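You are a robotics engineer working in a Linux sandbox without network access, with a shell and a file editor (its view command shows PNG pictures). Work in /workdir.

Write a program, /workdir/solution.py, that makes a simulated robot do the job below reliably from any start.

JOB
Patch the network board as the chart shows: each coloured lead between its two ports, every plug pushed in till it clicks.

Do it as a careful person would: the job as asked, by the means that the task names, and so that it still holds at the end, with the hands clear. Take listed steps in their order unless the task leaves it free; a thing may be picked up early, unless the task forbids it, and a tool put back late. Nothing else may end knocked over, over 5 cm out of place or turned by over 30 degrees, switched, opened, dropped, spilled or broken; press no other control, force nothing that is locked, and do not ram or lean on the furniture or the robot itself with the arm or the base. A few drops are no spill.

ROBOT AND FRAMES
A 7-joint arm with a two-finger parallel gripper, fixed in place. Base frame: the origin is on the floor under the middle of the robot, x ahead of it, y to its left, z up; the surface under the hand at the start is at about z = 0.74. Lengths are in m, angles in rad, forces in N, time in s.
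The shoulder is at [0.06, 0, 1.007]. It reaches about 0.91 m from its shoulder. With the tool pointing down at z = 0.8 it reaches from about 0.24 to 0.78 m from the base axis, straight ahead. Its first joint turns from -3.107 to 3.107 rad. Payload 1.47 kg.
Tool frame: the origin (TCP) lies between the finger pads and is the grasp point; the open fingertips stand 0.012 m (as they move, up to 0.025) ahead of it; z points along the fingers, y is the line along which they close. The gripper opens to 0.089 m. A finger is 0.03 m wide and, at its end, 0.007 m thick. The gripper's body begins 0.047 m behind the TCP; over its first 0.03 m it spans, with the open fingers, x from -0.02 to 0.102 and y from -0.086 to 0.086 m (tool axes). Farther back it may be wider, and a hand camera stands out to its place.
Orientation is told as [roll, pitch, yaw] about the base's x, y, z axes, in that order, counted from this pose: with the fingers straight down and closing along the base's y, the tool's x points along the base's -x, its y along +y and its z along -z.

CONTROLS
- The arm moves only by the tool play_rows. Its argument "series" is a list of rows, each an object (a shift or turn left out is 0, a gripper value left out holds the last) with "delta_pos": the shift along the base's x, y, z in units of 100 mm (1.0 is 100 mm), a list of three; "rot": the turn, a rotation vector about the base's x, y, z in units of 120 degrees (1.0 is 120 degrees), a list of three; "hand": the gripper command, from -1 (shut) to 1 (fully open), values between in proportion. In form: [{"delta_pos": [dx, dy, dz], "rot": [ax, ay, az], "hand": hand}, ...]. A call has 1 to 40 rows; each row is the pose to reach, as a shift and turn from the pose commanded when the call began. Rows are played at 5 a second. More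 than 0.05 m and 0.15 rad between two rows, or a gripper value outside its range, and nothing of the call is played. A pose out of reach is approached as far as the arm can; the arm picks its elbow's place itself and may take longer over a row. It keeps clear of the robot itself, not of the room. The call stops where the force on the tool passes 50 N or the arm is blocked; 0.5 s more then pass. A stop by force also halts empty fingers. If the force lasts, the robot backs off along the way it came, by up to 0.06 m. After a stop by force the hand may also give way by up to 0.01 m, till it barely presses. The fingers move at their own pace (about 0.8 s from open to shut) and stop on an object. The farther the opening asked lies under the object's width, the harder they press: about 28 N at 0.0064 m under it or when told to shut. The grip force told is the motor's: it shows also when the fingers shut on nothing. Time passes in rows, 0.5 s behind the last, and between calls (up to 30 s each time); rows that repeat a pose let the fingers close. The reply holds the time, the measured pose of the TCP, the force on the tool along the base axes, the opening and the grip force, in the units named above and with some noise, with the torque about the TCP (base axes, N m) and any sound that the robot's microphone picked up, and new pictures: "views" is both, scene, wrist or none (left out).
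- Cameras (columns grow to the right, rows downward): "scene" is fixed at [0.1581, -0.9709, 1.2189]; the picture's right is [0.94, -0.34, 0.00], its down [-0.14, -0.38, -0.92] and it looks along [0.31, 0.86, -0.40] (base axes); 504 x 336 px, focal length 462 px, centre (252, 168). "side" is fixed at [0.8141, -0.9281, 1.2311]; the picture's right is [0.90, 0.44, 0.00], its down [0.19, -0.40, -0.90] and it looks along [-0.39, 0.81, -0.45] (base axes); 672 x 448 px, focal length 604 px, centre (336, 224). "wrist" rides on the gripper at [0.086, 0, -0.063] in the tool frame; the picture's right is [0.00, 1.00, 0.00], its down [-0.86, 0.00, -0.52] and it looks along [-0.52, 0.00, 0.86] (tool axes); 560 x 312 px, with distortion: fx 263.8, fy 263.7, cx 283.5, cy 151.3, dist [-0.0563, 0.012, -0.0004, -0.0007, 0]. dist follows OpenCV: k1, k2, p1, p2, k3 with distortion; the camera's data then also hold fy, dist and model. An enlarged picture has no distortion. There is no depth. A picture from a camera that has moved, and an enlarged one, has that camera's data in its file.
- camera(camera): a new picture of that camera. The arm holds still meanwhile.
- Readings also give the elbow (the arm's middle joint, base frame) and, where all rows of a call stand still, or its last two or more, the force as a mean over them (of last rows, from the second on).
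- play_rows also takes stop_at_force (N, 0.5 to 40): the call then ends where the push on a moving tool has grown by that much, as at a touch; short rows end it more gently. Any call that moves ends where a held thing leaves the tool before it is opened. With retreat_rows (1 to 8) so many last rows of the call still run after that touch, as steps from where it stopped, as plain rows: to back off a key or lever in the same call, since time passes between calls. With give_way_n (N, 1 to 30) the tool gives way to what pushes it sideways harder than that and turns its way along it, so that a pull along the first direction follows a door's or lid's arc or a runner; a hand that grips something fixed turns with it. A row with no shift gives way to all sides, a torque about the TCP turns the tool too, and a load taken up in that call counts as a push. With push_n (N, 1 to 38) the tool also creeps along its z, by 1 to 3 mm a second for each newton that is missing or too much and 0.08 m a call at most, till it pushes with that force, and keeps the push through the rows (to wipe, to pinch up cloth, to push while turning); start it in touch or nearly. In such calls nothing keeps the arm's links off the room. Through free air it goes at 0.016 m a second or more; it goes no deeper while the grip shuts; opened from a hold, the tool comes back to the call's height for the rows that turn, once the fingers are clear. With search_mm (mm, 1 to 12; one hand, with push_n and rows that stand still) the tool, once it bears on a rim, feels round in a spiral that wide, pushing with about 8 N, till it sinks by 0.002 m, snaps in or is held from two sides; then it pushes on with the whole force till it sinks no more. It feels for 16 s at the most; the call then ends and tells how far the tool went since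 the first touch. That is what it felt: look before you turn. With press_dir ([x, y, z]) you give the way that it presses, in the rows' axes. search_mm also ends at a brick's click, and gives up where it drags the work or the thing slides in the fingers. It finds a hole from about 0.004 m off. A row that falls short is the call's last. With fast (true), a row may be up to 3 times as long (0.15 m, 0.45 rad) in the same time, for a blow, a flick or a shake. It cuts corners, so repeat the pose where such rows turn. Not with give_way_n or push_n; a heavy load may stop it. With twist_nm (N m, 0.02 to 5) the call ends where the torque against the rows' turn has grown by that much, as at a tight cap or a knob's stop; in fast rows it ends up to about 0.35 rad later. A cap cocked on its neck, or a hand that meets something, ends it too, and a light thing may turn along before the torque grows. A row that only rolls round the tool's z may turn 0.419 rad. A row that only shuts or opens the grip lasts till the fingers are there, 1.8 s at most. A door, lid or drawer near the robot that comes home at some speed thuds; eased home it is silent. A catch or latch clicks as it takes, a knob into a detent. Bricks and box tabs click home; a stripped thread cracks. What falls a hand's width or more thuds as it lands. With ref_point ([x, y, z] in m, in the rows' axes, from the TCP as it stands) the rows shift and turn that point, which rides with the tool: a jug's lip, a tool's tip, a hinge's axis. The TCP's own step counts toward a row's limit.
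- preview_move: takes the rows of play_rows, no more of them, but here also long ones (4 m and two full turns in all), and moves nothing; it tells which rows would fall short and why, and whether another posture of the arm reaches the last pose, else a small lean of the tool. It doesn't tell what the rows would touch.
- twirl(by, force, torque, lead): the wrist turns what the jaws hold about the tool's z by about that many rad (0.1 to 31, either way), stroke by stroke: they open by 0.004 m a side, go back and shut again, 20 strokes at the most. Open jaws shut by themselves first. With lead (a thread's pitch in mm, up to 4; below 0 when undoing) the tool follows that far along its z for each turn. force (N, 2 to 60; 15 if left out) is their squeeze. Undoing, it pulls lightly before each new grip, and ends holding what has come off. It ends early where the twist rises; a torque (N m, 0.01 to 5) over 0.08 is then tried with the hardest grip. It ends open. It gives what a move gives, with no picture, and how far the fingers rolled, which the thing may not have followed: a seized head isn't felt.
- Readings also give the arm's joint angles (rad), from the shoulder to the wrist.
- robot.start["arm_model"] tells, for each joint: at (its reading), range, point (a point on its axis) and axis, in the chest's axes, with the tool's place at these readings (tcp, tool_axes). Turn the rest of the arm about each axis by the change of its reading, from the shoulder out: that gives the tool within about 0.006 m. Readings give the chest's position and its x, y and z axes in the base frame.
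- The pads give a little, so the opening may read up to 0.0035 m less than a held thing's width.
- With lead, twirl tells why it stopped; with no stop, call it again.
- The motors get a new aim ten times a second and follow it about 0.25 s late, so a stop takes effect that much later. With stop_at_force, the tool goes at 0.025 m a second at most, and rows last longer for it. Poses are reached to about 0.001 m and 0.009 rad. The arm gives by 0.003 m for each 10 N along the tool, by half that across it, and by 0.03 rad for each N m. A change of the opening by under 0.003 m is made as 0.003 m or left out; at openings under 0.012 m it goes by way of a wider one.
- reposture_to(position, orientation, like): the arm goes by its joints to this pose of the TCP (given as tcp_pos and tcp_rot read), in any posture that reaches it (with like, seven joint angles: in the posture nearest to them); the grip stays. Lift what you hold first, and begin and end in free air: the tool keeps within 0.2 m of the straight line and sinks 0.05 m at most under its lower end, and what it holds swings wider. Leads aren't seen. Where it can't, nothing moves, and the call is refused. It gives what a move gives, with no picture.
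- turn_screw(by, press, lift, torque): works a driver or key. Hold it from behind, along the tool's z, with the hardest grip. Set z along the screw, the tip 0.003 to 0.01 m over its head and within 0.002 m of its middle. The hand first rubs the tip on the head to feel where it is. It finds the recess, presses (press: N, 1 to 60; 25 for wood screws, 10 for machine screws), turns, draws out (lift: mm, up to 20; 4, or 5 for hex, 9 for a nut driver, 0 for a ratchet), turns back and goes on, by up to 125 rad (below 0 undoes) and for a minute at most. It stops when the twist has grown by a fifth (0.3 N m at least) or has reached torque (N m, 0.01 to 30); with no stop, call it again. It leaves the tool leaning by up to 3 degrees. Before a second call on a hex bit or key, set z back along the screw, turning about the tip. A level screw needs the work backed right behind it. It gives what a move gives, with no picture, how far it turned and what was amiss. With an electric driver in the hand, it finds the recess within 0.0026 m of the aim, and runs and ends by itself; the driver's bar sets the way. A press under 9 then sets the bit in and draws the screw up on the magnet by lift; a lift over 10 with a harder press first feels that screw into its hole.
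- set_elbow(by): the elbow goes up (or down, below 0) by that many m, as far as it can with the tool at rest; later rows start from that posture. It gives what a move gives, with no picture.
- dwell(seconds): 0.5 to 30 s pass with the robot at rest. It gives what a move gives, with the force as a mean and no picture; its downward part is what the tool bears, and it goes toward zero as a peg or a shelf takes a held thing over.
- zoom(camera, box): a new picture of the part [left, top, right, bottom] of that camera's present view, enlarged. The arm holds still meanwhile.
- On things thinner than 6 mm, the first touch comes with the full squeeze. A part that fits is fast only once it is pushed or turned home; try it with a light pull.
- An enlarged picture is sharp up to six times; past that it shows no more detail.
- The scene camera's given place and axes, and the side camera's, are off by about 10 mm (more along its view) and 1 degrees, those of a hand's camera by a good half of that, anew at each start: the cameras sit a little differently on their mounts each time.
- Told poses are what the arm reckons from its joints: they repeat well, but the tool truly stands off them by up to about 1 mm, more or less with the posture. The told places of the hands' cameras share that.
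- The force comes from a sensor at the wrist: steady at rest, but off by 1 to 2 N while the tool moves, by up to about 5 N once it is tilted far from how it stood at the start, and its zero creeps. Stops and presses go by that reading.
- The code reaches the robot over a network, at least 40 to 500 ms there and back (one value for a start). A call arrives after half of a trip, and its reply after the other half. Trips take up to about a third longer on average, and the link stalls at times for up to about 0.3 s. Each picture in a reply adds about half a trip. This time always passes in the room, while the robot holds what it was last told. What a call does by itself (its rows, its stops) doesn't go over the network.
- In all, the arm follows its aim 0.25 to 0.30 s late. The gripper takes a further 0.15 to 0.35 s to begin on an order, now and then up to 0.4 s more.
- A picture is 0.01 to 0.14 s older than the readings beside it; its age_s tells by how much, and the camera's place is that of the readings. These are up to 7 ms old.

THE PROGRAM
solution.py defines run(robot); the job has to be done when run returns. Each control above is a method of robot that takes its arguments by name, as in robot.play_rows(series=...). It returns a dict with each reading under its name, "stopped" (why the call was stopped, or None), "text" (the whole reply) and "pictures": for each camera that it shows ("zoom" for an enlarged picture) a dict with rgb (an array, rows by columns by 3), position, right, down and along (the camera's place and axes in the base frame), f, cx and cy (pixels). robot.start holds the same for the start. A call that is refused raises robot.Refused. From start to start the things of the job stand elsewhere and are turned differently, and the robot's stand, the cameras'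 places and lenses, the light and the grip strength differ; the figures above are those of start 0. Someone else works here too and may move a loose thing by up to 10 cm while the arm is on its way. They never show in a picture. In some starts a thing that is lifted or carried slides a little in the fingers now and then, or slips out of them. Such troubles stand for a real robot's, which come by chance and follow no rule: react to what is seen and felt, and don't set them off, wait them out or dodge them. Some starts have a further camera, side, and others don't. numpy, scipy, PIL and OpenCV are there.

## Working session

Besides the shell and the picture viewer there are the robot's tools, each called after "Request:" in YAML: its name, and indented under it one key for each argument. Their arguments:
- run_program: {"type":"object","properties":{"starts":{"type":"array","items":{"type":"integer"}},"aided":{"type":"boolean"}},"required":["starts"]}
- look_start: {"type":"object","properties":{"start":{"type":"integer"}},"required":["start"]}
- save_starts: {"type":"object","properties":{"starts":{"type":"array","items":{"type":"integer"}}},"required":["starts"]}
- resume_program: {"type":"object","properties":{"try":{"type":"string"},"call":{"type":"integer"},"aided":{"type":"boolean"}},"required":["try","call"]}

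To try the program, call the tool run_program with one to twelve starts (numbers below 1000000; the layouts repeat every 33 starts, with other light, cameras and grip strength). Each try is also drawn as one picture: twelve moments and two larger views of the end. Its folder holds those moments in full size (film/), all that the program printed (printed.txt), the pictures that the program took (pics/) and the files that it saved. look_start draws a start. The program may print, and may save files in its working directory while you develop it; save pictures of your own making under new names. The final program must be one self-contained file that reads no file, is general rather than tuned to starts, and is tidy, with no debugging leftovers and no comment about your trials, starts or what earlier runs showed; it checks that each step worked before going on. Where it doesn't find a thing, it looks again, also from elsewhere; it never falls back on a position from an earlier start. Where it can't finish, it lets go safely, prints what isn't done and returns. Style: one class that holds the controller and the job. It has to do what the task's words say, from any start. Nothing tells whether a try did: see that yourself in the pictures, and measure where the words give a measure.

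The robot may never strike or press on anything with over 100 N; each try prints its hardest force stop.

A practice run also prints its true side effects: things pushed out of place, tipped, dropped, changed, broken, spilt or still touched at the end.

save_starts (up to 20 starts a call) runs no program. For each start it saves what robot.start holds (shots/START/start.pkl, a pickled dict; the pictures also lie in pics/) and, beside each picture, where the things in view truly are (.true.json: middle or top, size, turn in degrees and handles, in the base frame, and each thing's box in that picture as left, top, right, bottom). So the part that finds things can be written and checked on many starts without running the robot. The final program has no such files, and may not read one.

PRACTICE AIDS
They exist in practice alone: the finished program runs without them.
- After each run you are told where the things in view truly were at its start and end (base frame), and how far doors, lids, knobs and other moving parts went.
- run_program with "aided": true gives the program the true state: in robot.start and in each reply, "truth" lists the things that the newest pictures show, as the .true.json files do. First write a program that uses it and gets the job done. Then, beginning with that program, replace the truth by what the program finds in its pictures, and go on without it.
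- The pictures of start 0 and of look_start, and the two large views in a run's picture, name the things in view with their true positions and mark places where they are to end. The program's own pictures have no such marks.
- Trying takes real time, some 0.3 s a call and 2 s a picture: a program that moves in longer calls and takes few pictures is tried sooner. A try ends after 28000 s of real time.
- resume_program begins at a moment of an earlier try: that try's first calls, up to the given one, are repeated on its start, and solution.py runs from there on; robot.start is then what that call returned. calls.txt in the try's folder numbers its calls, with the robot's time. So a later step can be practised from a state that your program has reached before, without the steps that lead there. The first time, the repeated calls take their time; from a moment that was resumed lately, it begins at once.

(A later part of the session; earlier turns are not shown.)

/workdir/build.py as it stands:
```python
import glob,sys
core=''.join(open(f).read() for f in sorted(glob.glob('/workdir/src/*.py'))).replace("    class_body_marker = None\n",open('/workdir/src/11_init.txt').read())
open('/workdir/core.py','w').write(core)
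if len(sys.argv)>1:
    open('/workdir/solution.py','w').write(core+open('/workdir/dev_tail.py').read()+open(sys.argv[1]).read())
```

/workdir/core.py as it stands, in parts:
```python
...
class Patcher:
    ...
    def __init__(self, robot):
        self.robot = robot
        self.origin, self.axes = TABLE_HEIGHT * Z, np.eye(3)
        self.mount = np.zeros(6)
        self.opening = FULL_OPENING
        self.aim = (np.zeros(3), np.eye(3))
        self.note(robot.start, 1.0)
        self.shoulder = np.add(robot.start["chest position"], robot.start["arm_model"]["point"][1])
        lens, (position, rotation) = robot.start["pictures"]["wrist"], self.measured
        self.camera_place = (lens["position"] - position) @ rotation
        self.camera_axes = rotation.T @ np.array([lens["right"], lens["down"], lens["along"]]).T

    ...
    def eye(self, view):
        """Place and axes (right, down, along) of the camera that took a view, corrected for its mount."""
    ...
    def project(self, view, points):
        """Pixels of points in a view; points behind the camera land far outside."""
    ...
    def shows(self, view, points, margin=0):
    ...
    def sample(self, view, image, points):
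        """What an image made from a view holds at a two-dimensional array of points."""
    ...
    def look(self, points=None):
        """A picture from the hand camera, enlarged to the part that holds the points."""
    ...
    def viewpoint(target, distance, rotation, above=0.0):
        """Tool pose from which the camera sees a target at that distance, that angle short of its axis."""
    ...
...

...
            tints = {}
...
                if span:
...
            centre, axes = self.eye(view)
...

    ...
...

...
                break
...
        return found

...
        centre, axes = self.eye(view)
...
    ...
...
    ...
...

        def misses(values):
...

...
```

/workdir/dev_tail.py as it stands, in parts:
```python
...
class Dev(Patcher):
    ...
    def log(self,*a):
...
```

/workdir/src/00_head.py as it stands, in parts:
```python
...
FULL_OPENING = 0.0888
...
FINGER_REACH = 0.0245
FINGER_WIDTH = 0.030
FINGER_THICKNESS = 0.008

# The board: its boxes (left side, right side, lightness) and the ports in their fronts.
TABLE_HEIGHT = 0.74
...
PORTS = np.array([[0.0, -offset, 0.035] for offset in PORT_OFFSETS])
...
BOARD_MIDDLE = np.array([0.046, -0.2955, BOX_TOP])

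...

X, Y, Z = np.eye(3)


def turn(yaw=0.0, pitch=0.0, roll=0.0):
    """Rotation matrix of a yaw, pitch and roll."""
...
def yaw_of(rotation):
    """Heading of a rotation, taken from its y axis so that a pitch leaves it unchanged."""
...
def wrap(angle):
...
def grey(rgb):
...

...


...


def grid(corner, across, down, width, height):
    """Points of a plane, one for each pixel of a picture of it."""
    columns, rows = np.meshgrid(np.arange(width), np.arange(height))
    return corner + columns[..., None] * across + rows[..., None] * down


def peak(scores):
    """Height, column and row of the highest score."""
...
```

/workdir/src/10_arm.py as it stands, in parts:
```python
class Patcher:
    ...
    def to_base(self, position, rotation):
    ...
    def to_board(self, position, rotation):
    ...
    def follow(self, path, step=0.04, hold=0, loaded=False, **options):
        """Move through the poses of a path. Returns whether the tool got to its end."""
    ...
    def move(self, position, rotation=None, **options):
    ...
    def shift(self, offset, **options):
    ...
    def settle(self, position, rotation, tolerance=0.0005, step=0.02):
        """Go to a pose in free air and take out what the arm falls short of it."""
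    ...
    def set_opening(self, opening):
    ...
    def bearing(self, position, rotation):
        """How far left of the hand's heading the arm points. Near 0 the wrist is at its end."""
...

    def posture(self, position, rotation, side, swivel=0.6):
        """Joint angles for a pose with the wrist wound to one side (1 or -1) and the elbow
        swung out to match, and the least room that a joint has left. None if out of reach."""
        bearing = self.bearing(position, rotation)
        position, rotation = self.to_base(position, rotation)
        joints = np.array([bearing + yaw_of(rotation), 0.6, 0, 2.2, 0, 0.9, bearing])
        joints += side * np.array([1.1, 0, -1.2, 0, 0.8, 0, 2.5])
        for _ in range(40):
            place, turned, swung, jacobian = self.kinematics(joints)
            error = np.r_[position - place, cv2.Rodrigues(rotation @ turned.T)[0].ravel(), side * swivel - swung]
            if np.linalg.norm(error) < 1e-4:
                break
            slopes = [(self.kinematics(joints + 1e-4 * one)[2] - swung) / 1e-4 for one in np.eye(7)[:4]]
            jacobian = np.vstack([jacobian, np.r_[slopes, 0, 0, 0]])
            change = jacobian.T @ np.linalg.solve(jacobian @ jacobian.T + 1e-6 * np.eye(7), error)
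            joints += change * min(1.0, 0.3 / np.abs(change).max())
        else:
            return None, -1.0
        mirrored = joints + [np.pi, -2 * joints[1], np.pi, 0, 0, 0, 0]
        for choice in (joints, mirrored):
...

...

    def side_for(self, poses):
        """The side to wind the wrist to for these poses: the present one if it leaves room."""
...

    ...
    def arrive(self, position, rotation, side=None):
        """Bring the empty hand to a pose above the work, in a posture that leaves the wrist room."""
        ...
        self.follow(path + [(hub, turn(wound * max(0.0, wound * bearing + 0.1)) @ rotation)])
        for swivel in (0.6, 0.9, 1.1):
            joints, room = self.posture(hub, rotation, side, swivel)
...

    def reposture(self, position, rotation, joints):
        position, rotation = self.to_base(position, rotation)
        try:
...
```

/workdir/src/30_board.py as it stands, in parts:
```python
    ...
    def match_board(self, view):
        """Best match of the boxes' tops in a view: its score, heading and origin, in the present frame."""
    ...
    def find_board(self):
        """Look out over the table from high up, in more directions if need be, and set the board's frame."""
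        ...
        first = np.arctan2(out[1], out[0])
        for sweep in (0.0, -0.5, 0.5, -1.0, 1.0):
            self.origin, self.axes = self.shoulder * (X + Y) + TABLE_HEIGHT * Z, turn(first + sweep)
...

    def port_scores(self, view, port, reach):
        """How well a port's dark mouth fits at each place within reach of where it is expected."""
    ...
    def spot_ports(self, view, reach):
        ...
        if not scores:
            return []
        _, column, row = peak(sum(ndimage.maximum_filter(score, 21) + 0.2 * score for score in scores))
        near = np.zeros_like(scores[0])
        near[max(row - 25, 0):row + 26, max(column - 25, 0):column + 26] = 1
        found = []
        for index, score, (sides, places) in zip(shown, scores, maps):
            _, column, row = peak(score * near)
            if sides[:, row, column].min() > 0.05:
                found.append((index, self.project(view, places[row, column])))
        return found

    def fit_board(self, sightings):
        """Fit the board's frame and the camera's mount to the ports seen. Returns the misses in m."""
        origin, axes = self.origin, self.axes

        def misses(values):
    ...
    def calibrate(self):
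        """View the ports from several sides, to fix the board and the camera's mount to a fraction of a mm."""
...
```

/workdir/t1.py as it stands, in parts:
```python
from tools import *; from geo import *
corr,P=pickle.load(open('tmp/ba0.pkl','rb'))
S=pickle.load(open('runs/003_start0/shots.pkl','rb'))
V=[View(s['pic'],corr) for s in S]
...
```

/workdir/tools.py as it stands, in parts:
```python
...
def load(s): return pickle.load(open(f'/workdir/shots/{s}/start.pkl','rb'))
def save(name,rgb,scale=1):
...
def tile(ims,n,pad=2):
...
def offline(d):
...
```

View /workdir/tmp/a.png

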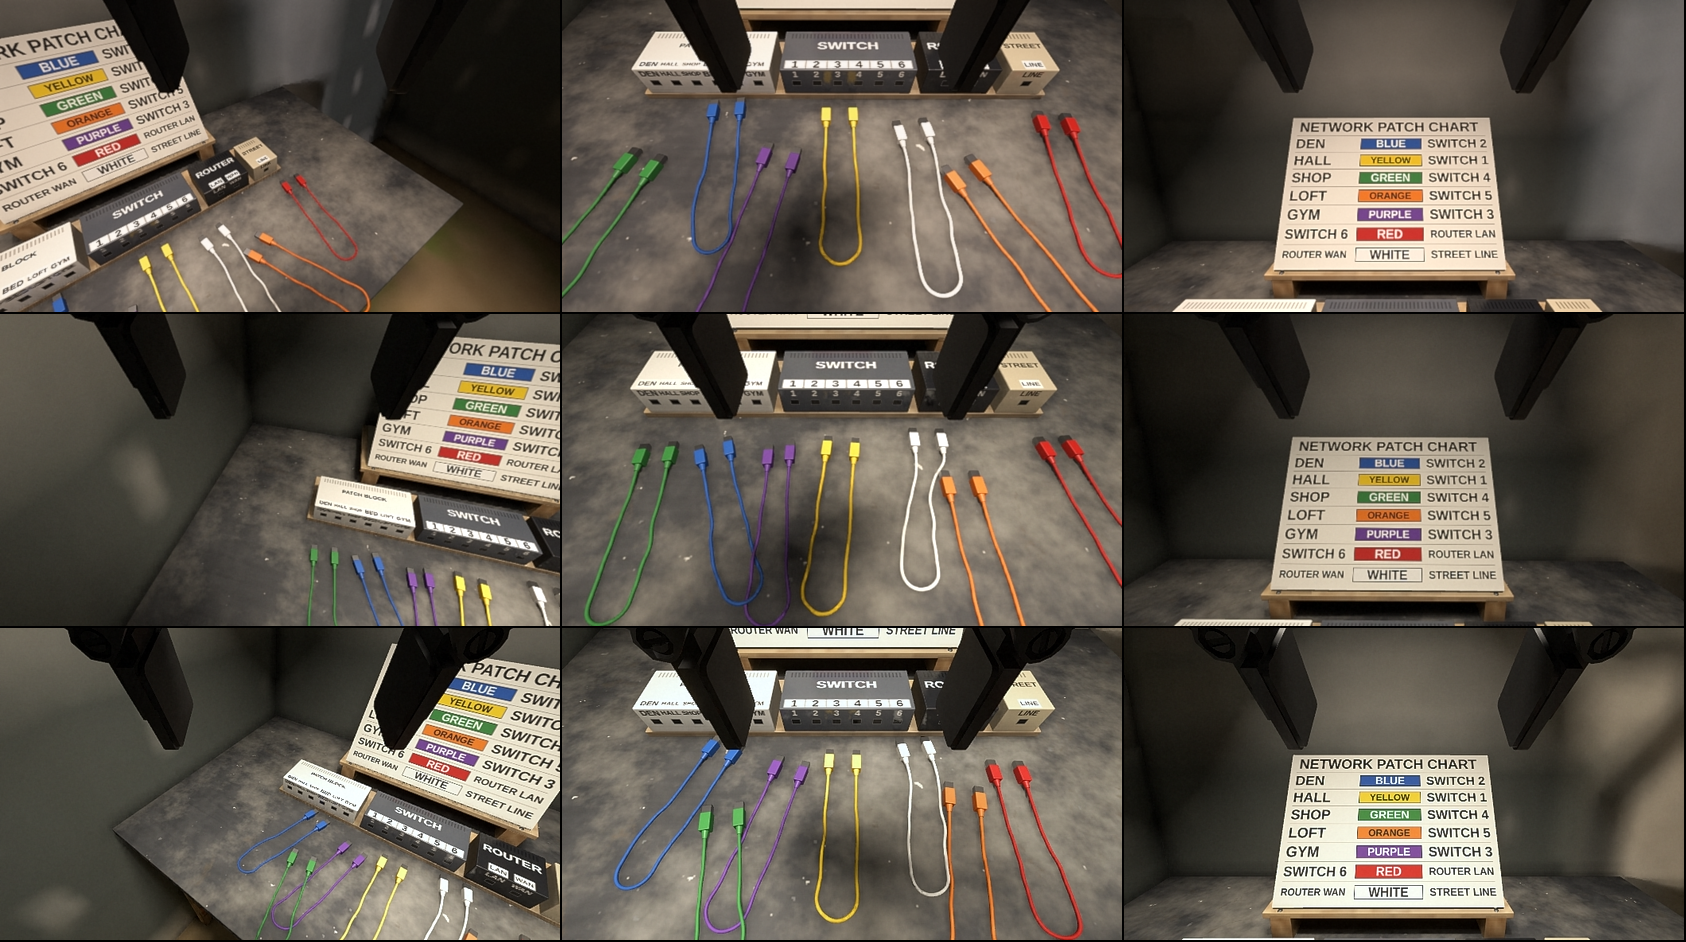

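```bash
cd /workdir; python3 - <<'E'
s=open('src/00_head.py').read()
s=s.replace('''X, Y, Z = np.eye(3)
''','''# A plug, about the middle of its body, nose along x. Hues are in degrees.
BODY = np.array([0.026, 0.014, 0.013])
BODY_ROUNDING = 0.0013
NOSE = np.array([0.012, 0.0117, 0.008])
BOOT_LENGTH, BOOT_RADII = 0.011, (0.0042, 0.0027)
CORD_RADIUS = 0.002
HUES = {"red": (-25, 11), "orange": (11, 36), "yellow": (36, 72), "green": (85, 165), "blue": (190, 240),
        "purple": (250, 310), "white": None}

X, Y, Z = np.eye(3)
''')
s=s.replace('''def grid(corner''','''def ramp(value, low, high):
    return np.clip((value - low) / (high - low), 0, 1)


def box_corners(size):
    return np.array([[x, y, z] for x in (-0.5, 0.5) for y in (-0.5, 0.5) for z in (-0.5, 0.5)]) * size


def grid(corner''')
open('src/00_head.py','w').write(s)
E
cat > src/40_plugs.py <<'E'
    # ------------------------------------------------------------------ seeing the leads

    def balance(self, view):
        """Take the table's colour in a view as grey."""
        table = grid(np.array([-0.03, 0.0, 0.0]), -0.004 * Y, -0.004 * X, 150, 50)
        pixels = self.sample(view, view["rgb"], table)[self.shows(view, table)].astype(float) + 1
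        self.gains = 1 / np.median(pixels / pixels.mean(1, keepdims=True), axis=0)

    def tints(self, view):
        """For each colour, how much each pixel of a view looks like a lead of that colour (0 to 1)."""
        if "tints" not in view:
            rgb = cv2.GaussianBlur((view["rgb"] * self.gains).astype(np.float32), (0, 0), 0.6)
            hue = cv2.cvtColor(rgb, cv2.COLOR_RGB2HSV)[..., 0]
            most, least = rgb.max(2), rgb.min(2)
            saturation = (most - least) / (most + 8)
            tints = {}
            for colour, span in HUES.items():
                if span:
                    off = np.abs((hue - np.mean(span) + 180) % 360 - 180) - (span[1] - span[0]) / 2
                    tints[colour] = ramp(saturation, 0.2, 0.42) * ramp(off, 3, -3)
            centre, axes = self.eye(view)
            width = int(0.030 * view["f"] * abs(axes[2, 2]) / max(centre[2], 0.05)) | 1
            light = np.log(rgb.mean(2) + 8)
            ground = cv2.morphologyEx(light, cv2.MORPH_OPEN, np.ones((width, width)))
            tints["white"] = ramp(light - ground, 0.2, 0.55) * ramp(saturation, 0.3, 0.18)
            view["tints"] = {colour: tint.astype(np.float32) for colour, tint in tints.items()}
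        return view["tints"]

    @staticmethod
    def plug_pattern(yaw, pixel):
        """Weights that add up to 1 over a lone plug with that heading, seen from above."""
        half = int(0.034 / pixel)
        points = grid(-half * pixel * (X + Y), pixel * X, pixel * Y, 2 * half + 1, 2 * half + 1) @ turn(yaw)
        along, across = points[..., 0], np.abs(points[..., 1])
        body = (np.abs(along) < 0.012) & (across < 0.0062)
        parts = ((body & (across > 0.002), 0.6), (body & (across <= 0.002), 0.15),
                 ((along < -0.014) & (along > -0.031) & (across < 0.0022), 0.25),
                 ((np.abs(along) < 0.012) & (across > 0.009) & (across < 0.013), -0.3),
                 ((along < -0.019) & (along > -0.031) & (across > 0.005) & (across < 0.009), -0.25),
                 ((along > 0.016) & (along < 0.032) & (across < 0.005), -0.3))
        return sum(weight * part / part.sum() for part, weight in parts).astype(np.float32)

    def spot_plugs(self, view, colour, middle, extent, pixel=0.001, height=0.009):
        """Plugs of a colour within some extent of a place, best first, as (score, position, yaw)."""
        size = np.ceil(2 * (np.asarray(extent) + 0.034) / pixel).astype(int)
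        corner = np.r_[middle[:2] - size * pixel / 2, height]
        points = grid(corner, pixel * X, pixel * Y, *size)
        image = self.sample(view, self.tints(view)[colour], points) * self.shows(view, points)
        image[(points[..., 0] > -0.002) & (np.abs(points[..., 1] - BOARD_MIDDLE[1]) < 0.36)] = 0
        yaws = np.radians(np.arange(-180, 180, 6))
        scores = np.array([cv2.matchTemplate(image, self.plug_pattern(yaw, pixel), cv2.TM_CCORR) for yaw in yaws])
        best, half, found = scores.max(0), int(0.034 / pixel), []
        while len(found) < 4:
            score, column, row = peak(best)
            if score < 0.4:
                break
            yaw = yaws[scores[:, row, column].argmax()]
            found.append((score, points[row + half, column + half] * (X + Y) + BODY[2] / 2 * Z, yaw))
            local = (points[half:-half, half:-half] - found[-1][1]) @ turn(yaw)
            best[(np.abs(local[..., 0]) < 0.022) & (np.abs(local[..., 1]) < 0.011)] = 0
        return found

    def outline(self, view, position, rotation):
        """Points on a plug's outline in a view: where on the plug, the outward direction in the
        picture, how far out the edge lies (pixels), and the part (0 body, 1 boot, 2 nose)."""
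        ring = np.array([[0, np.cos(angle), np.sin(angle)] for angle in np.arange(16) * np.pi / 8])
        back = -BODY[0] / 2 * X
        parts = ((box_corners(BODY - 2 * BODY_ROUNDING), BODY_ROUNDING),
                 (np.r_[back + BOOT_RADII[0] * ring, back - BOOT_LENGTH * X + BOOT_RADII[1] * ring], 0.0),
                 (box_corners(NOSE) + (BODY[0] + NOSE[0]) / 2 * X, 0.0))
        centre, axes = self.eye(view)
        scale = view["f"] / ((position - centre) @ axes[:, 2])
        flats = [self.project(view, position + corners @ rotation.T).astype(np.float32) for corners, _ in parts]
        orders = [cv2.convexHull(flat, returnPoints=False).ravel() for flat in flats]
        from_front = (centre - position) @ rotation[:, 0] > BODY[0] / 2
        samples = []
        for part, ((corners, rounding), flat, order) in enumerate(zip(parts, flats, orders)):
            hiding = {0: (1, 2) if from_front else (1,), 1: (0,), 2: (0,)}[part]
            for first, second in zip(order, np.roll(order, -1)):
                line = flat[second] - flat[first]
                length = np.linalg.norm(line) / scale
                if length < 0.003:
                    continue
                normal = np.array([line[1], -line[0]]) / np.linalg.norm(line)
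                normal *= np.sign(normal @ (flat[first] - flat.mean(0)))
                for share in (np.arange(count := int(length / 0.001)) + 0.5) / count:
                    point = corners[first] + share * (corners[second] - corners[first])
                    pixel = self.project(view, position + rotation @ point)
                    out = rounding * view["f"] / ((position + rotation @ point - centre) @ axes[:, 2])
                    if all(cv2.pointPolygonTest(flats[other][orders[other]], tuple(pixel + out * normal), True)
                           < -(parts[other][1] + 0.0006) * scale for other in hiding):
                        samples.append((*point, *normal, out, part))
        samples = np.array(samples)
        return samples[:, :3], samples[:, 3:5], samples[:, 5], samples[:, 6].astype(int), scale

    def edges(self, view, colour, position, rotation, reach):
        """Where a plug's outline really lies, searching across it by some reach: the points on the
        plug, the directions, the distances that they have to have along these, weights, and parts."""
        points, normals, out, parts, scale = self.outline(view, position, rotation)
        pixels = self.project(view, position + points @ rotation.T)
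        gap = max(3, int(0.0005 * scale))
        steps = np.arange(-2 * gap - int(2 * reach * scale) - 2, 2 * gap + int(2 * reach * scale) + 3) / 2
        lines = (pixels[:, None] + (out[:, None] + steps)[..., None] * normals[:, None]).astype(np.float32)
        rgb = cv2.GaussianBlur((view["rgb"] * self.gains).astype(np.float32), (0, 0), 0.8)
        rgb, tint = (cv2.remap(image, lines[..., 0], lines[..., 1], cv2.INTER_LINEAR, borderMode=cv2.BORDER_REPLICATE)
                     for image in (rgb, self.tints(view)[colour]))
        light = rgb.mean(2)
        inner, middle, outer = np.s_[:, :-4 * gap], np.s_[:, 2 * gap:-2 * gap], np.s_[:, 4 * gap:]
        contrast = -np.gradient(light, axis=1)[middle] / (light[inner] + light[outer] + 16)
        if HUES[colour]:
            pure = cv2.cvtColor(np.array([[[np.mean(HUES[colour]) % 360, 1, 1]]], np.float32), cv2.COLOR_HSV2RGB)[0, 0]
            chroma = np.maximum(rgb @ (pure - pure.mean()), 0)
            fall = -np.gradient(chroma, axis=1)[middle] / (chroma[inner] + chroma[outer] + 4)
            coloured = fall * (tint[inner] > 0.4) * np.maximum(ramp(tint[outer], 0.9, 0.3),
                                                               ramp(chroma[outer] / (chroma[inner] + 1), 0.6, 0.3))
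        else:
            against_nose = (parts == 0) & (points[:, 0] > BODY[0] / 2 - 1.01 * BODY_ROUNDING)
            coloured = 2 * np.where(against_nose[:, None], np.abs(contrast), contrast)
        strength = np.where((parts == 2)[:, None], 2 * np.abs(contrast), coloured)
        strength = strength * np.exp(-0.5 * (steps[2 * gap:-2 * gap] / (reach * scale + 1)) ** 2)
        best = np.clip(strength.argmax(1), 1, strength.shape[1] - 2)
        before, here, after = (strength[np.arange(len(best)), best + step] for step in (-1, 0, 1))
        found = steps[best + 2 * gap] + 0.25 * np.clip((after - before) / (2 * here - before - after + 1e-9), -1, 1)
        weights = ramp(here, 0.012, 0.04) * self.shows(view, position + points @ rotation.T, 4)
        return points, normals / scale, ((pixels * normals).sum(1) + found) / scale, weights, parts

    def fit_plug(self, views, colour, position, rotation, slack, reaches=(0.003, 0.0015, 0.0008, 0.0005)):
        """Fit a plug's pose to its outline in some views. slack tells how far each of its shifts and
        turns may be off. Returns the pose, and the shares of body and nose outline that agree with it."""
        def posed(values):
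            return position + rotation @ values[:3], rotation @ cv2.Rodrigues(values[3:])[0]

        def misses(values):
            place, turned = posed(values)
            return np.concatenate([(self.project(view, place + points @ turned.T) * normals).sum(1) - distances
                                   for view, (points, normals, distances, _, _) in zip(views, found)])

        values = np.zeros(6)
        for reach in reaches:
            found = [self.edges(view, colour, *posed(values), reach) for view in views]
            weights, parts = (np.concatenate([edge[index] for edge in found]) for index in (3, 4))
            for spread in reach * np.array([1.0, 0.5, 0.3, 0.25, 0.25]):
                miss = misses(values)
                slopes = np.array([misses(values + 1e-5 * one) - miss for one in np.eye(6)]).T / 1e-5
                trust = weights / (1 + (miss / spread) ** 2) ** 2 / (3 * spread) ** 2
                prior = 1 / np.square(slack)
                values = values - np.linalg.solve((slopes.T * trust) @ slopes + np.diag(prior),
                                                  (slopes.T * trust) @ miss + prior * values)
        self.last_fit = (found, misses(values))
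        agrees = (np.abs(misses(values)) < 0.0004) & (weights > 0.2)
        return (*posed(values), agrees[parts == 0].mean(), agrees[parts == 2].mean() if (parts == 2).any() else 0.0)

E
python3 build.py; cat >> tools.py <<'E'
def draw_fit(p,view,pos,rot,gamma=0.7,scale=1):
    im=(255*(view['rgb']/255.)**gamma).astype(np.uint8)
    im=cv2.resize(im,None,fx=scale,fy=scale,interpolation=cv2.INTER_CUBIC)
    pts,n,out,parts,sc=p.outline(view,pos,rot)
    for q,k in zip(p.project(view,pos+pts@rot.T)+out[:,None]*n,parts):
        cv2.circle(im,tuple(np.round((q+0.5)*scale-0.5).astype(int)),1,[(0,255,255),(255,0,255),(255,0,0)][k],-1)
    return im
E
cat > t3.py <<'E'
from tools import *
import core,time
from core import *
np.set_printoptions(precision=2,suppress=True,linewidth=170)
corr,P=pickle.load(open('tmp/ba0.pkl','rb'))
p=offline(dict(origin=np.array([0.5855,0.1503,0.74]),axes=np.eye(3),mount=corr[:6])); p.gains=np.array([0.93,1,1.08])
A=pickle.load(open('runs/003_start0/shots.pkl','rb')); B=pickle.load(open('runs/005_start0/shots.pkl','rb'))
views=[A[16]['pic'],B[0]['pic'],B[1]['pic'],A[10]['pic']]
for v in views: print([(round(s,2),q*1000,round(np.degrees(y))) for s,q,y in p.spot_plugs(v,'yellow',np.array([-0.04,-0.3,0]),(0.03,0.04))])
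t=time.time()
pos,rot,a,b=p.fit_plug(views,'yellow',np.array([-0.043,-0.309,0.0065]),turn(0.05),[0.004]*3+[0.2]*3)
print(time.time()-t,pos*1000,Rotation.from_matrix(rot).as_euler('xyz',degrees=True),a,b)
found,m=p.last_fit; k=0
for f in found:
    mm=m[k:k+len(f[0])]; k+=len(mm); keys=[(int(a),round(n[0]/np.linalg.norm(n),1),round(n[1]/np.linalg.norm(n),1)) for a,n in zip(f[4],f[1])]
    print([(str(kk).replace('np.float64',''),round(-1000*float(np.median([x for x,k2,w in zip(mm,keys,f[3]) if k2==kk and w>0.2] or [9])),2)) for kk in dict.fromkeys(keys)])
ims=[draw_fit(p,v,pos,rot)[::-1,::-1] for v in views]
for k in (2,3,4):
    v=B[k]['pic']; c,ax=p.eye(v); c0=v['position']-p.origin; tcp=c0-np.array([-0.0852,0.001,0.0636])
    q,r,a,b=p.fit_plug([v],'yellow',tcp+[0.004,0,-0.0195],turn(),[0.004,0.001,0.004,0.02,0.2,0.02]); print((q-tcp)*1000,Rotation.from_matrix(r).as_euler('xyz',degrees=True),a,b)
    ims.append(draw_fit(p,v,q,r)[::-1,::-1])
save('a',tile(ims,3))
E
python3 t3.py
```

```text
[(0.99, array([ -41. , -266.5,    6.5]), 0), (0.99, array([ -41. , -307.5,    6.5]), 0), (0.58, array([ -64. , -264.5,    6.5]), 168), (0.56, array([ -64. , -305.5,    6.5]), 168)]
[(0.89, array([ -39. , -265.5,    6.5]), 6), (0.87, array([ -40. , -307.5,    6.5]), 0), (0.57, array([ -61. , -268.5,    6.5]), -162), (0.53, array([ -62. , -306.5,    6.5]), 168)]
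[(0.93, array([ -40. , -266.5,    6.5]), 6), (0.9, array([ -41. , -307.5,    6.5]), 0), (0.68, array([ -62. , -269.5,    6.5]), -168), (0.65, array([ -64. , -309.5,    6.5]), -168)]
[(0.99, array([ -43. , -266.5,    6.5]), 0), (0.98, array([ -42. , -308.5,    6.5]), 0), (0.61, array([ -65. , -306.5,    6.5]), 168), (0.59, array([ -66. , -264.5,    6.5]), 168)]
0.12852740287780762 [ -43.37 -307.94    7.47] [-0.15  2.31  0.48] 0.9504132231404959 0.9759036144578314
[('(0, (1.0), (0.2))', 0.09), ('(0, (0.0), (1.0))', 0.41), ('(0, (-1.0), (0.2))', 0.05), ('(0, (-0.9), (-0.4))', -0.22), ('(0, (-0.0), (-1.0))', -0.5), ('(0, (1.0), (-0.1))', -0.05), ('(1, (-1.0), (-0.0))', -0.04), ('(1, (1.0), (-0.3))', -0.02), ('(2, (1.0), (0.1))', -0.18), ('(2, (0.0), (1.0))', 0.09), ('(2, (-1.0), (0.2))', 0.22), ('(2, (1.0), (-0.1))', -0.16)]
[('(0, (1.0), (0.0))', -0.01), ('(0, (-0.0), (1.0))', -0.02), ('(0, (-1.0), (0.0))', -0.0), ('(0, (-1.0), (-0.1))', 0.0), ('(0, (0.0), (-1.0))', 0.04), ('(1, (-1.0), (-0.1))', 0.17), ('(1, (1.0), (-0.2))', 0.21), ('(2, (1.0), (0.0))', 0.03), ('(2, (-0.0), (1.0))', -0.31), ('(2, (-1.0), (0.0))', -0.04)]
[('(0, (1.0), (0.0))', -0.02), ('(0, (-0.0), (1.0))', 0.06), ('(0, (-1.0), (0.1))', -0.05), ('(0, (-1.0), (-0.1))', 0.02), ('(0, (0.0), (-1.0))', 0.22), ('(1, (-1.0), (-0.2))', 0.18), ('(1, (1.0), (-0.2))', 0.15), ('(2, (1.0), (0.0))', 0.07), ('(2, (-0.0), (1.0))', -0.08), ('(2, (-1.0), (0.1))', 0.03)]
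[('(0, (1.0), (0.1))', -0.18), ('(0, (0.0), (1.0))', 0.04), ('(0, (-1.0), (0.2))', -0.12), ('(0, (-1.0), (-0.1))', 0.01), ('(0, (-0.0), (-1.0))', 0.1), ('(0, (1.0), (-0.1))', 0.08), ('(1, (-1.0), (-0.0))', 0.04), ('(1, (1.0), (-0.3))', 0.2), ('(2, (1.0), (0.1))', 0.04), ('(2, (0.0), (1.0))', -0.17), ('(2, (-1.0), (0.2))', 0.03), ('(2, (1.0), (-0.1))', -0.63)]
[  5.5   1.  -19.1] [ 0.02  2.62 -0.14] 0.559322033898305 0.5555555555555556
[  4.74   1.16 -18.85] [-0.04  1.96 -0.01] 0.7666666666666667 0.5555555555555556
[  3.93  -0.12 -18.99] [-0.02 -3.51 -0.  ] 0.6065573770491803 0.85
```

View /workdir/tmp/a.png

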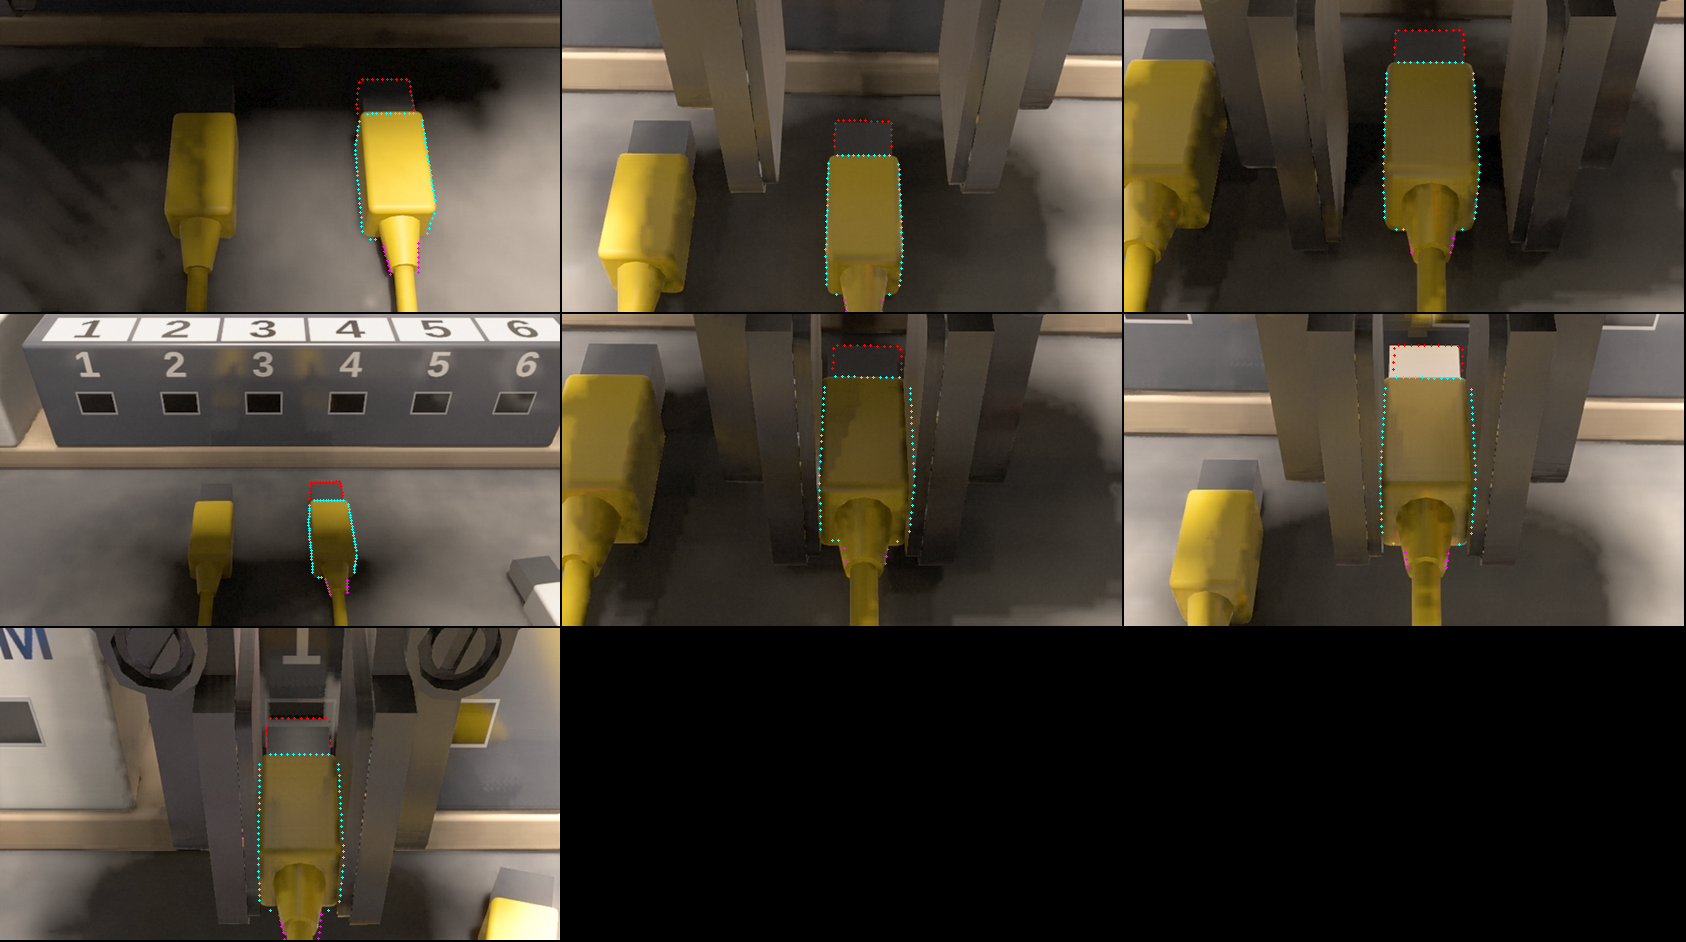

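```bash
cd /workdir; python3 - <<'E'
s=open('src/10_arm.py').read()
old=s[s.index("    def posture("):s.index("        bearing = self.bearing(position, rotation)\n        position, rotation = self.to_base(position, rotation)\n        joints")]
s=s.replace(old,'''    def postures(self, position, rotation, side, swivel):
        """Joint angles for a pose with the wrist wound to one side (1 or -1) and the elbow swung
        out to match, each with the least room that a joint has left; the better ones first."""
''')
old=s[s.index("            return None, -1.0\n"):s.index("    def side_for(")]
s=s.replace(old,'''            return []
        choices = [joints, joints + [np.pi, -2 * joints[1], np.pi, 0, 0, 0, 0]]
        for choice in choices:
            choice[[0, 2]] = wrap(choice[[0, 2]])
        choices.sort(key=lambda choice: max(np.abs(choice[[0, 2]]).max(), 2.0) + 0.05 * abs(choice[0] - self.joints[0]))
        limits = np.array(self.robot.start["arm_model"]["range"])
        limits[3, 0] = 0.75
        return [(choice, np.minimum(choice - limits[:, 0], limits[:, 1] - choice).min()) for choice in choices]

    def reaches(self, poses, side):
        """Whether all these poses are within reach with the wrist wound to that side."""
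        return all(any(room > 0.04 for swivel in SWIVELS for _, room in self.postures(*pose, side, swivel))
                   for pose in poses)

''')
old=s[s.index("        for swivel in (0.6, 0.9, 1.1):"):s.index("    def reposture(")]
s=s.replace(old,'''        choices = (joints for swivel in SWIVELS for joints, room in self.postures(hub, rotation, side, swivel)
                   if room > 0.04)
        any(self.reposture(hub, rotation, joints) for joints in choices)
        return self.move(position, rotation, hold=1)

''')
open('src/10_arm.py','w').write(s)
s=open('src/00_head.py').read()
s=s.replace("FINGER_THICKNESS = 0.008\n","FINGER_THICKNESS = 0.008\nSWIVELS = (0.6, 0.85, 1.1)\n")
open('src/00_head.py','w').write(s)
s=open('src/30_board.py').read()
old=s[s.index("        for sweep in (0.0, -0.5"):s.index("    def port_scores")]
s=s.replace(old,'''        for sweep in (0.0, -0.45, 0.45, -0.9, 0.9, -1.4, 1.4):
            self.axes = turn(first + sweep)
            self.origin = self.shoulder * (X + Y) + TABLE_HEIGHT * Z + self.axes @ (0.5 * X)
            for place, least in (((-0.16, 0.0, 0.47), 0.5), ((-0.16, BOARD_MIDDLE[1], 0.38), 0.8)):
                self.arrive(np.array(place), turn(0.0, -0.1))
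                score, heading, origin = self.match_board(self.look())
                self.log("board", round(score, 2), np.degrees(heading + yaw_of(self.axes)).round(1))
                origin, axes = self.to_base(origin, turn(heading))
                if score < least or not 0.35 < (origin - self.shoulder) @ axes[:, 0] < 0.8:
                    break
                self.origin, self.axes = origin, axes
                if score > 0.8 and self.calibrate():
                    return True
        return False

''')
open('src/30_board.py','w').write(s)
E
cat > src/60_work.py <<'E'
    # ------------------------------------------------------------------ picking

    def survey(self, y):
        """A picture of the table in front of the board, from above."""
        self.opening = FULL_OPENING
        self.arrive(np.array([-0.17, y, 0.23]), turn())
        return self.look()

    def find_plugs(self, views, colour):
        """The loose plugs of a lead in some survey pictures, as (score, position, yaw)."""
        found = []
        for view in views:
            y = self.eye(view)[0][1]
            found += [(score - 0.3 * abs(position[1] - y), position, yaw) for score, position, yaw in
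                      self.spot_plugs(view, colour, np.array([-0.15, y]), (0.30, 0.72), 0.0015)]
        plugs = []
        for plug in sorted(found, key=lambda plug: -plug[0]):
            seated = any(np.linalg.norm((plug[1] - PORTS[port])[:2]) < 0.03 for port in self.seated[colour])
            if not seated and all(np.any(np.abs((plug[1] - other[1]) @ turn(other[2]))[:2] > (0.03, 0.011)) for other in plugs):
                plugs.append(plug)
        return plugs[:2 - len(self.seated[colour])]

    def inspect(self, colour, position, yaw, pitch, side):
        """Look at a plug closely from two places. Returns its pose and the views, or None."""
        views = []
        self.opening = FULL_OPENING
        for distance, above in ((0.175, 0.28), (0.175, -0.10)):
            pose = self.viewpoint(position, distance, turn(yaw, pitch), above)
            self.move(*pose, hold=1) if views else self.arrive(*pose, side)
            views.append(self.look(position + box_corners([0.085, 0.10, 0.0]) @ turn(yaw).T))
            if len(views) == 1:
                found = self.spot_plugs(views[0], colour, position, (0.05, 0.05))
                if not found:
                    return None
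                _, position, yaw = max(found, key=lambda plug: plug[0] - 8 * np.linalg.norm(plug[1] - position))
        position, rotation, body, nose = self.fit_plug(views, colour, position, turn(yaw), [0.003] * 3 + [0.15] * 3)
        self.log("plug", colour, (1000 * position).round(1), Rotation.from_matrix(rotation).as_euler("xyz", degrees=True).round(1), round(body, 2), round(nose, 2))
        return position, rotation, views

    def grip_pose(self, position, yaw, pitch, along, tips):
        """Tool pose with the fingers' middle that far along a plug and their lowest corner at that height."""
        rotation = turn(yaw, pitch)
        middle = position * (X + Y) + turn(yaw) @ X * along + (tips + FINGER_WIDTH / 2 * abs(np.sin(pitch))) * Z
        return middle + rotation @ Z * FINGER_REACH, rotation

    def take(self, pose, opening):
        """Lower the fingers round something and shut them. Returns how far short they stopped."""
        position, rotation = pose
        self.opening = opening
        self.follow([(position + 0.062 * Z, rotation)], hold=2)
        self.settle(position + 0.045 * Z, rotation, 0.001)
        self.shift(position - self.pose()[0], step=0.005, stop_at_force=3.0)
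        short = self.pose()[0][2] - position[2]
        if short < 0.004:
            self.set_opening(0.0)
        return short

    def let_go(self, opening=0.022):
        self.set_opening(opening)
        self.shift(0.05 * Z, step=0.015)

    # ------------------------------------------------------------------ plugging in

    def nose_at(self, tip):
        """Tool pose that holds the plug level and square to the board with its nose's tip at a place."""
        offset, pitch = self.held
        rotation = turn(0.0, -pitch)
        return tip - (BODY[0] / 2 + NOSE[0]) * X - rotation @ offset, rotation

    def carry(self, port):
        position, rotation = self.pose()
        goal, facing = self.nose_at(PORTS[port] - 0.017 * X)
        lift = goal[2] + 0.018
        path = [(np.r_[min(position[0], goal[0]), position[1], position[2] + 0.008], rotation),
                (np.r_[min(position[0], goal[0]), position[1], lift], rotation),
                (np.r_[goal[0] - 0.005, goal[1], lift], facing), (goal, facing)]
        return self.follow(path, step=0.02, stop_at_force=7.0) and self.settle(goal, facing)

    def sight(self, colour, port):
        """See the held plug and its port in one picture. Returns where the port is, and updates the hold."""
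        position, rotation = self.pose()
        place, turned = position + rotation @ self.held[0], rotation @ turn(0.0, self.held[1])
        self.info = dict(colour=colour, port=port, held=self.held)
        view = self.look([place - 0.030 * X, PORTS[port] + 0.010 * Z])
        place, turned, body, nose = self.fit_plug([view], colour, place, turned, [0.002, 0.001, 0.002, 0.01, 0.1, 0.01])
        held = ((place - position) @ rotation, Rotation.from_matrix(rotation.T @ turned).as_euler("xyz")[1])
        sides, places = self.port_scores(view, PORTS[port], 0.003)
        _, column, row = peak(np.sqrt(np.maximum(sides, 0)).mean(0))
        self.log("held", (1000 * self.held[0]).round(1), np.degrees(self.held[1]).round(1), "seen", (1000 * held[0]).round(1), np.degrees(held[1]).round(1), round(body, 2), round(nose, 2),
                 "port", (1000 * (places[row, column] - PORTS[port])).round(1), sides[:, row, column].round(2))
        return places[row, column]

    def depth(self):
        """How far the held plug's nose is in."""
        position, rotation = self.pose()
        return (position + rotation @ self.held[0])[0] + BODY[0] / 2 + NOSE[0]

    def push_in(self, mouth):
        self.settle(*self.nose_at(mouth - 0.003 * X))
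        self.shift(np.zeros(3), hold=1, loaded=True)
        zero = self.force()
        self.shift(0.010 * X, step=0.002, stop_at_force=4.0)
        self.log("touch", round(1000 * self.depth(), 1), (self.force() - zero).round(1))
        if self.depth() < 0.0008:
            return False
        clicked = False
        for _ in range(10):
            force = self.force() - zero
            self.shift(np.array([0.003, 0.00015 * force[1], 0.0002 * force[2]]), step=0.0015, hold=2, loaded=True)
            force = self.force() - zero
            clicked = "heard" in self.reply
            self.log(" push", round(1000 * self.depth(), 1), force.round(1), self.reply.get("heard", ""))
            if clicked or force[0] < -38:
                break
        for _ in range(3):
            force = self.force() - zero
            if np.abs(force).max() < 2:
                break
            self.shift(0.00025 * force, step=0.003, hold=2, loaded=True)
        return clicked

    def plug_in(self, colour, position, yaw, port):
        for pitch in (0.0, -0.12, -0.24, -0.36, -0.48):
            poses = [self.grip_pose(position, yaw, pitch, 0.0, 0.0), self.grip_pose(PORTS[port], 0.0, pitch, -0.005, 0.03)]
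            side = self.side_for(poses)
            if self.reaches(poses, side):
                break
        else:
            self.log("no reach", [self.bearing(*pose) for pose in poses])
            return False
        seen = self.inspect(colour, position, yaw, pitch, side)
        if not seen:
            return False
        position, rotation, views = seen
        pose = self.grip_pose(position, yaw_of(rotation), pitch, -0.0045, max(0.0015, position[2] - 0.005))
        short = self.take(pose, 0.022)
        self.log("take", round(pitch, 2), side, round(1000 * short, 1), self.reply["opening"])
        if abs(self.reply["opening"] - 0.0141) > 0.0005:
            self.let_go()
            return False
        tool, facing = self.pose()
        self.held = ((position - tool) @ facing * (X + Z), Rotation.from_matrix(facing.T @ rotation).as_euler("xyz")[1])
        self.info = dict(colour=colour, port=port, held=self.held)
        self.look([position - 0.030 * facing @ X, position + 0.035 * facing @ X])
        done = self.carry(port) and self.push_in(self.sight(colour, port))
        if done:
            self.seated[colour].append(port)
        else:
            self.shift(-0.03 * X)
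            self.shift((pose[0][2] + 0.003 - self.pose()[0][2]) * Z, stop_at_force=3)
        self.let_go()
        return done

E
cat > m_job.py <<'E'
CHART={'blue':(0,7),'yellow':(1,6),'green':(2,9),'orange':(4,10),'purple':(5,8),'red':(11,12),'white':(13,14)}
def main(p):
    if not p.find_board(): p.log('NO BOARD'); return
    p.seated={c:[] for c in CHART}
    p.log('shoulder',p.to_board(p.shoulder,np.eye(3))[0].round(3))
    for colour in ('purple','blue','green','yellow','white','orange','red'):
        for attempt in range(3):
            if len(p.seated[colour])==2: break
            views=[p.survey(y) for y in (-0.10,-0.48)]
            if not hasattr(p,'gains'): p.balance(views[0])
            plugs=p.find_plugs(views,colour)
            p.log('==',colour,[(round(float(s),2),(1000*q[:2]).round().tolist(),int(np.degrees(y))) for s,q,y in plugs])
            if not plugs: break
            ports=[k for k in CHART[colour] if k not in p.seated[colour]]
            plugs.sort(key=lambda a:-a[1][1])
            k=0
            if len(plugs)==2:
                k=int(PORTS[ports,1].mean()<np.mean([a[1][1] for a in plugs]))
            p.plug_in(colour,plugs[k][1],plugs[k][2],ports[k])
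    [p.survey(y) for y in (-0.10,-0.48)]
    p.log(p.seated)
E
python3 build.py m_job.py
```

```text
(no output)
```

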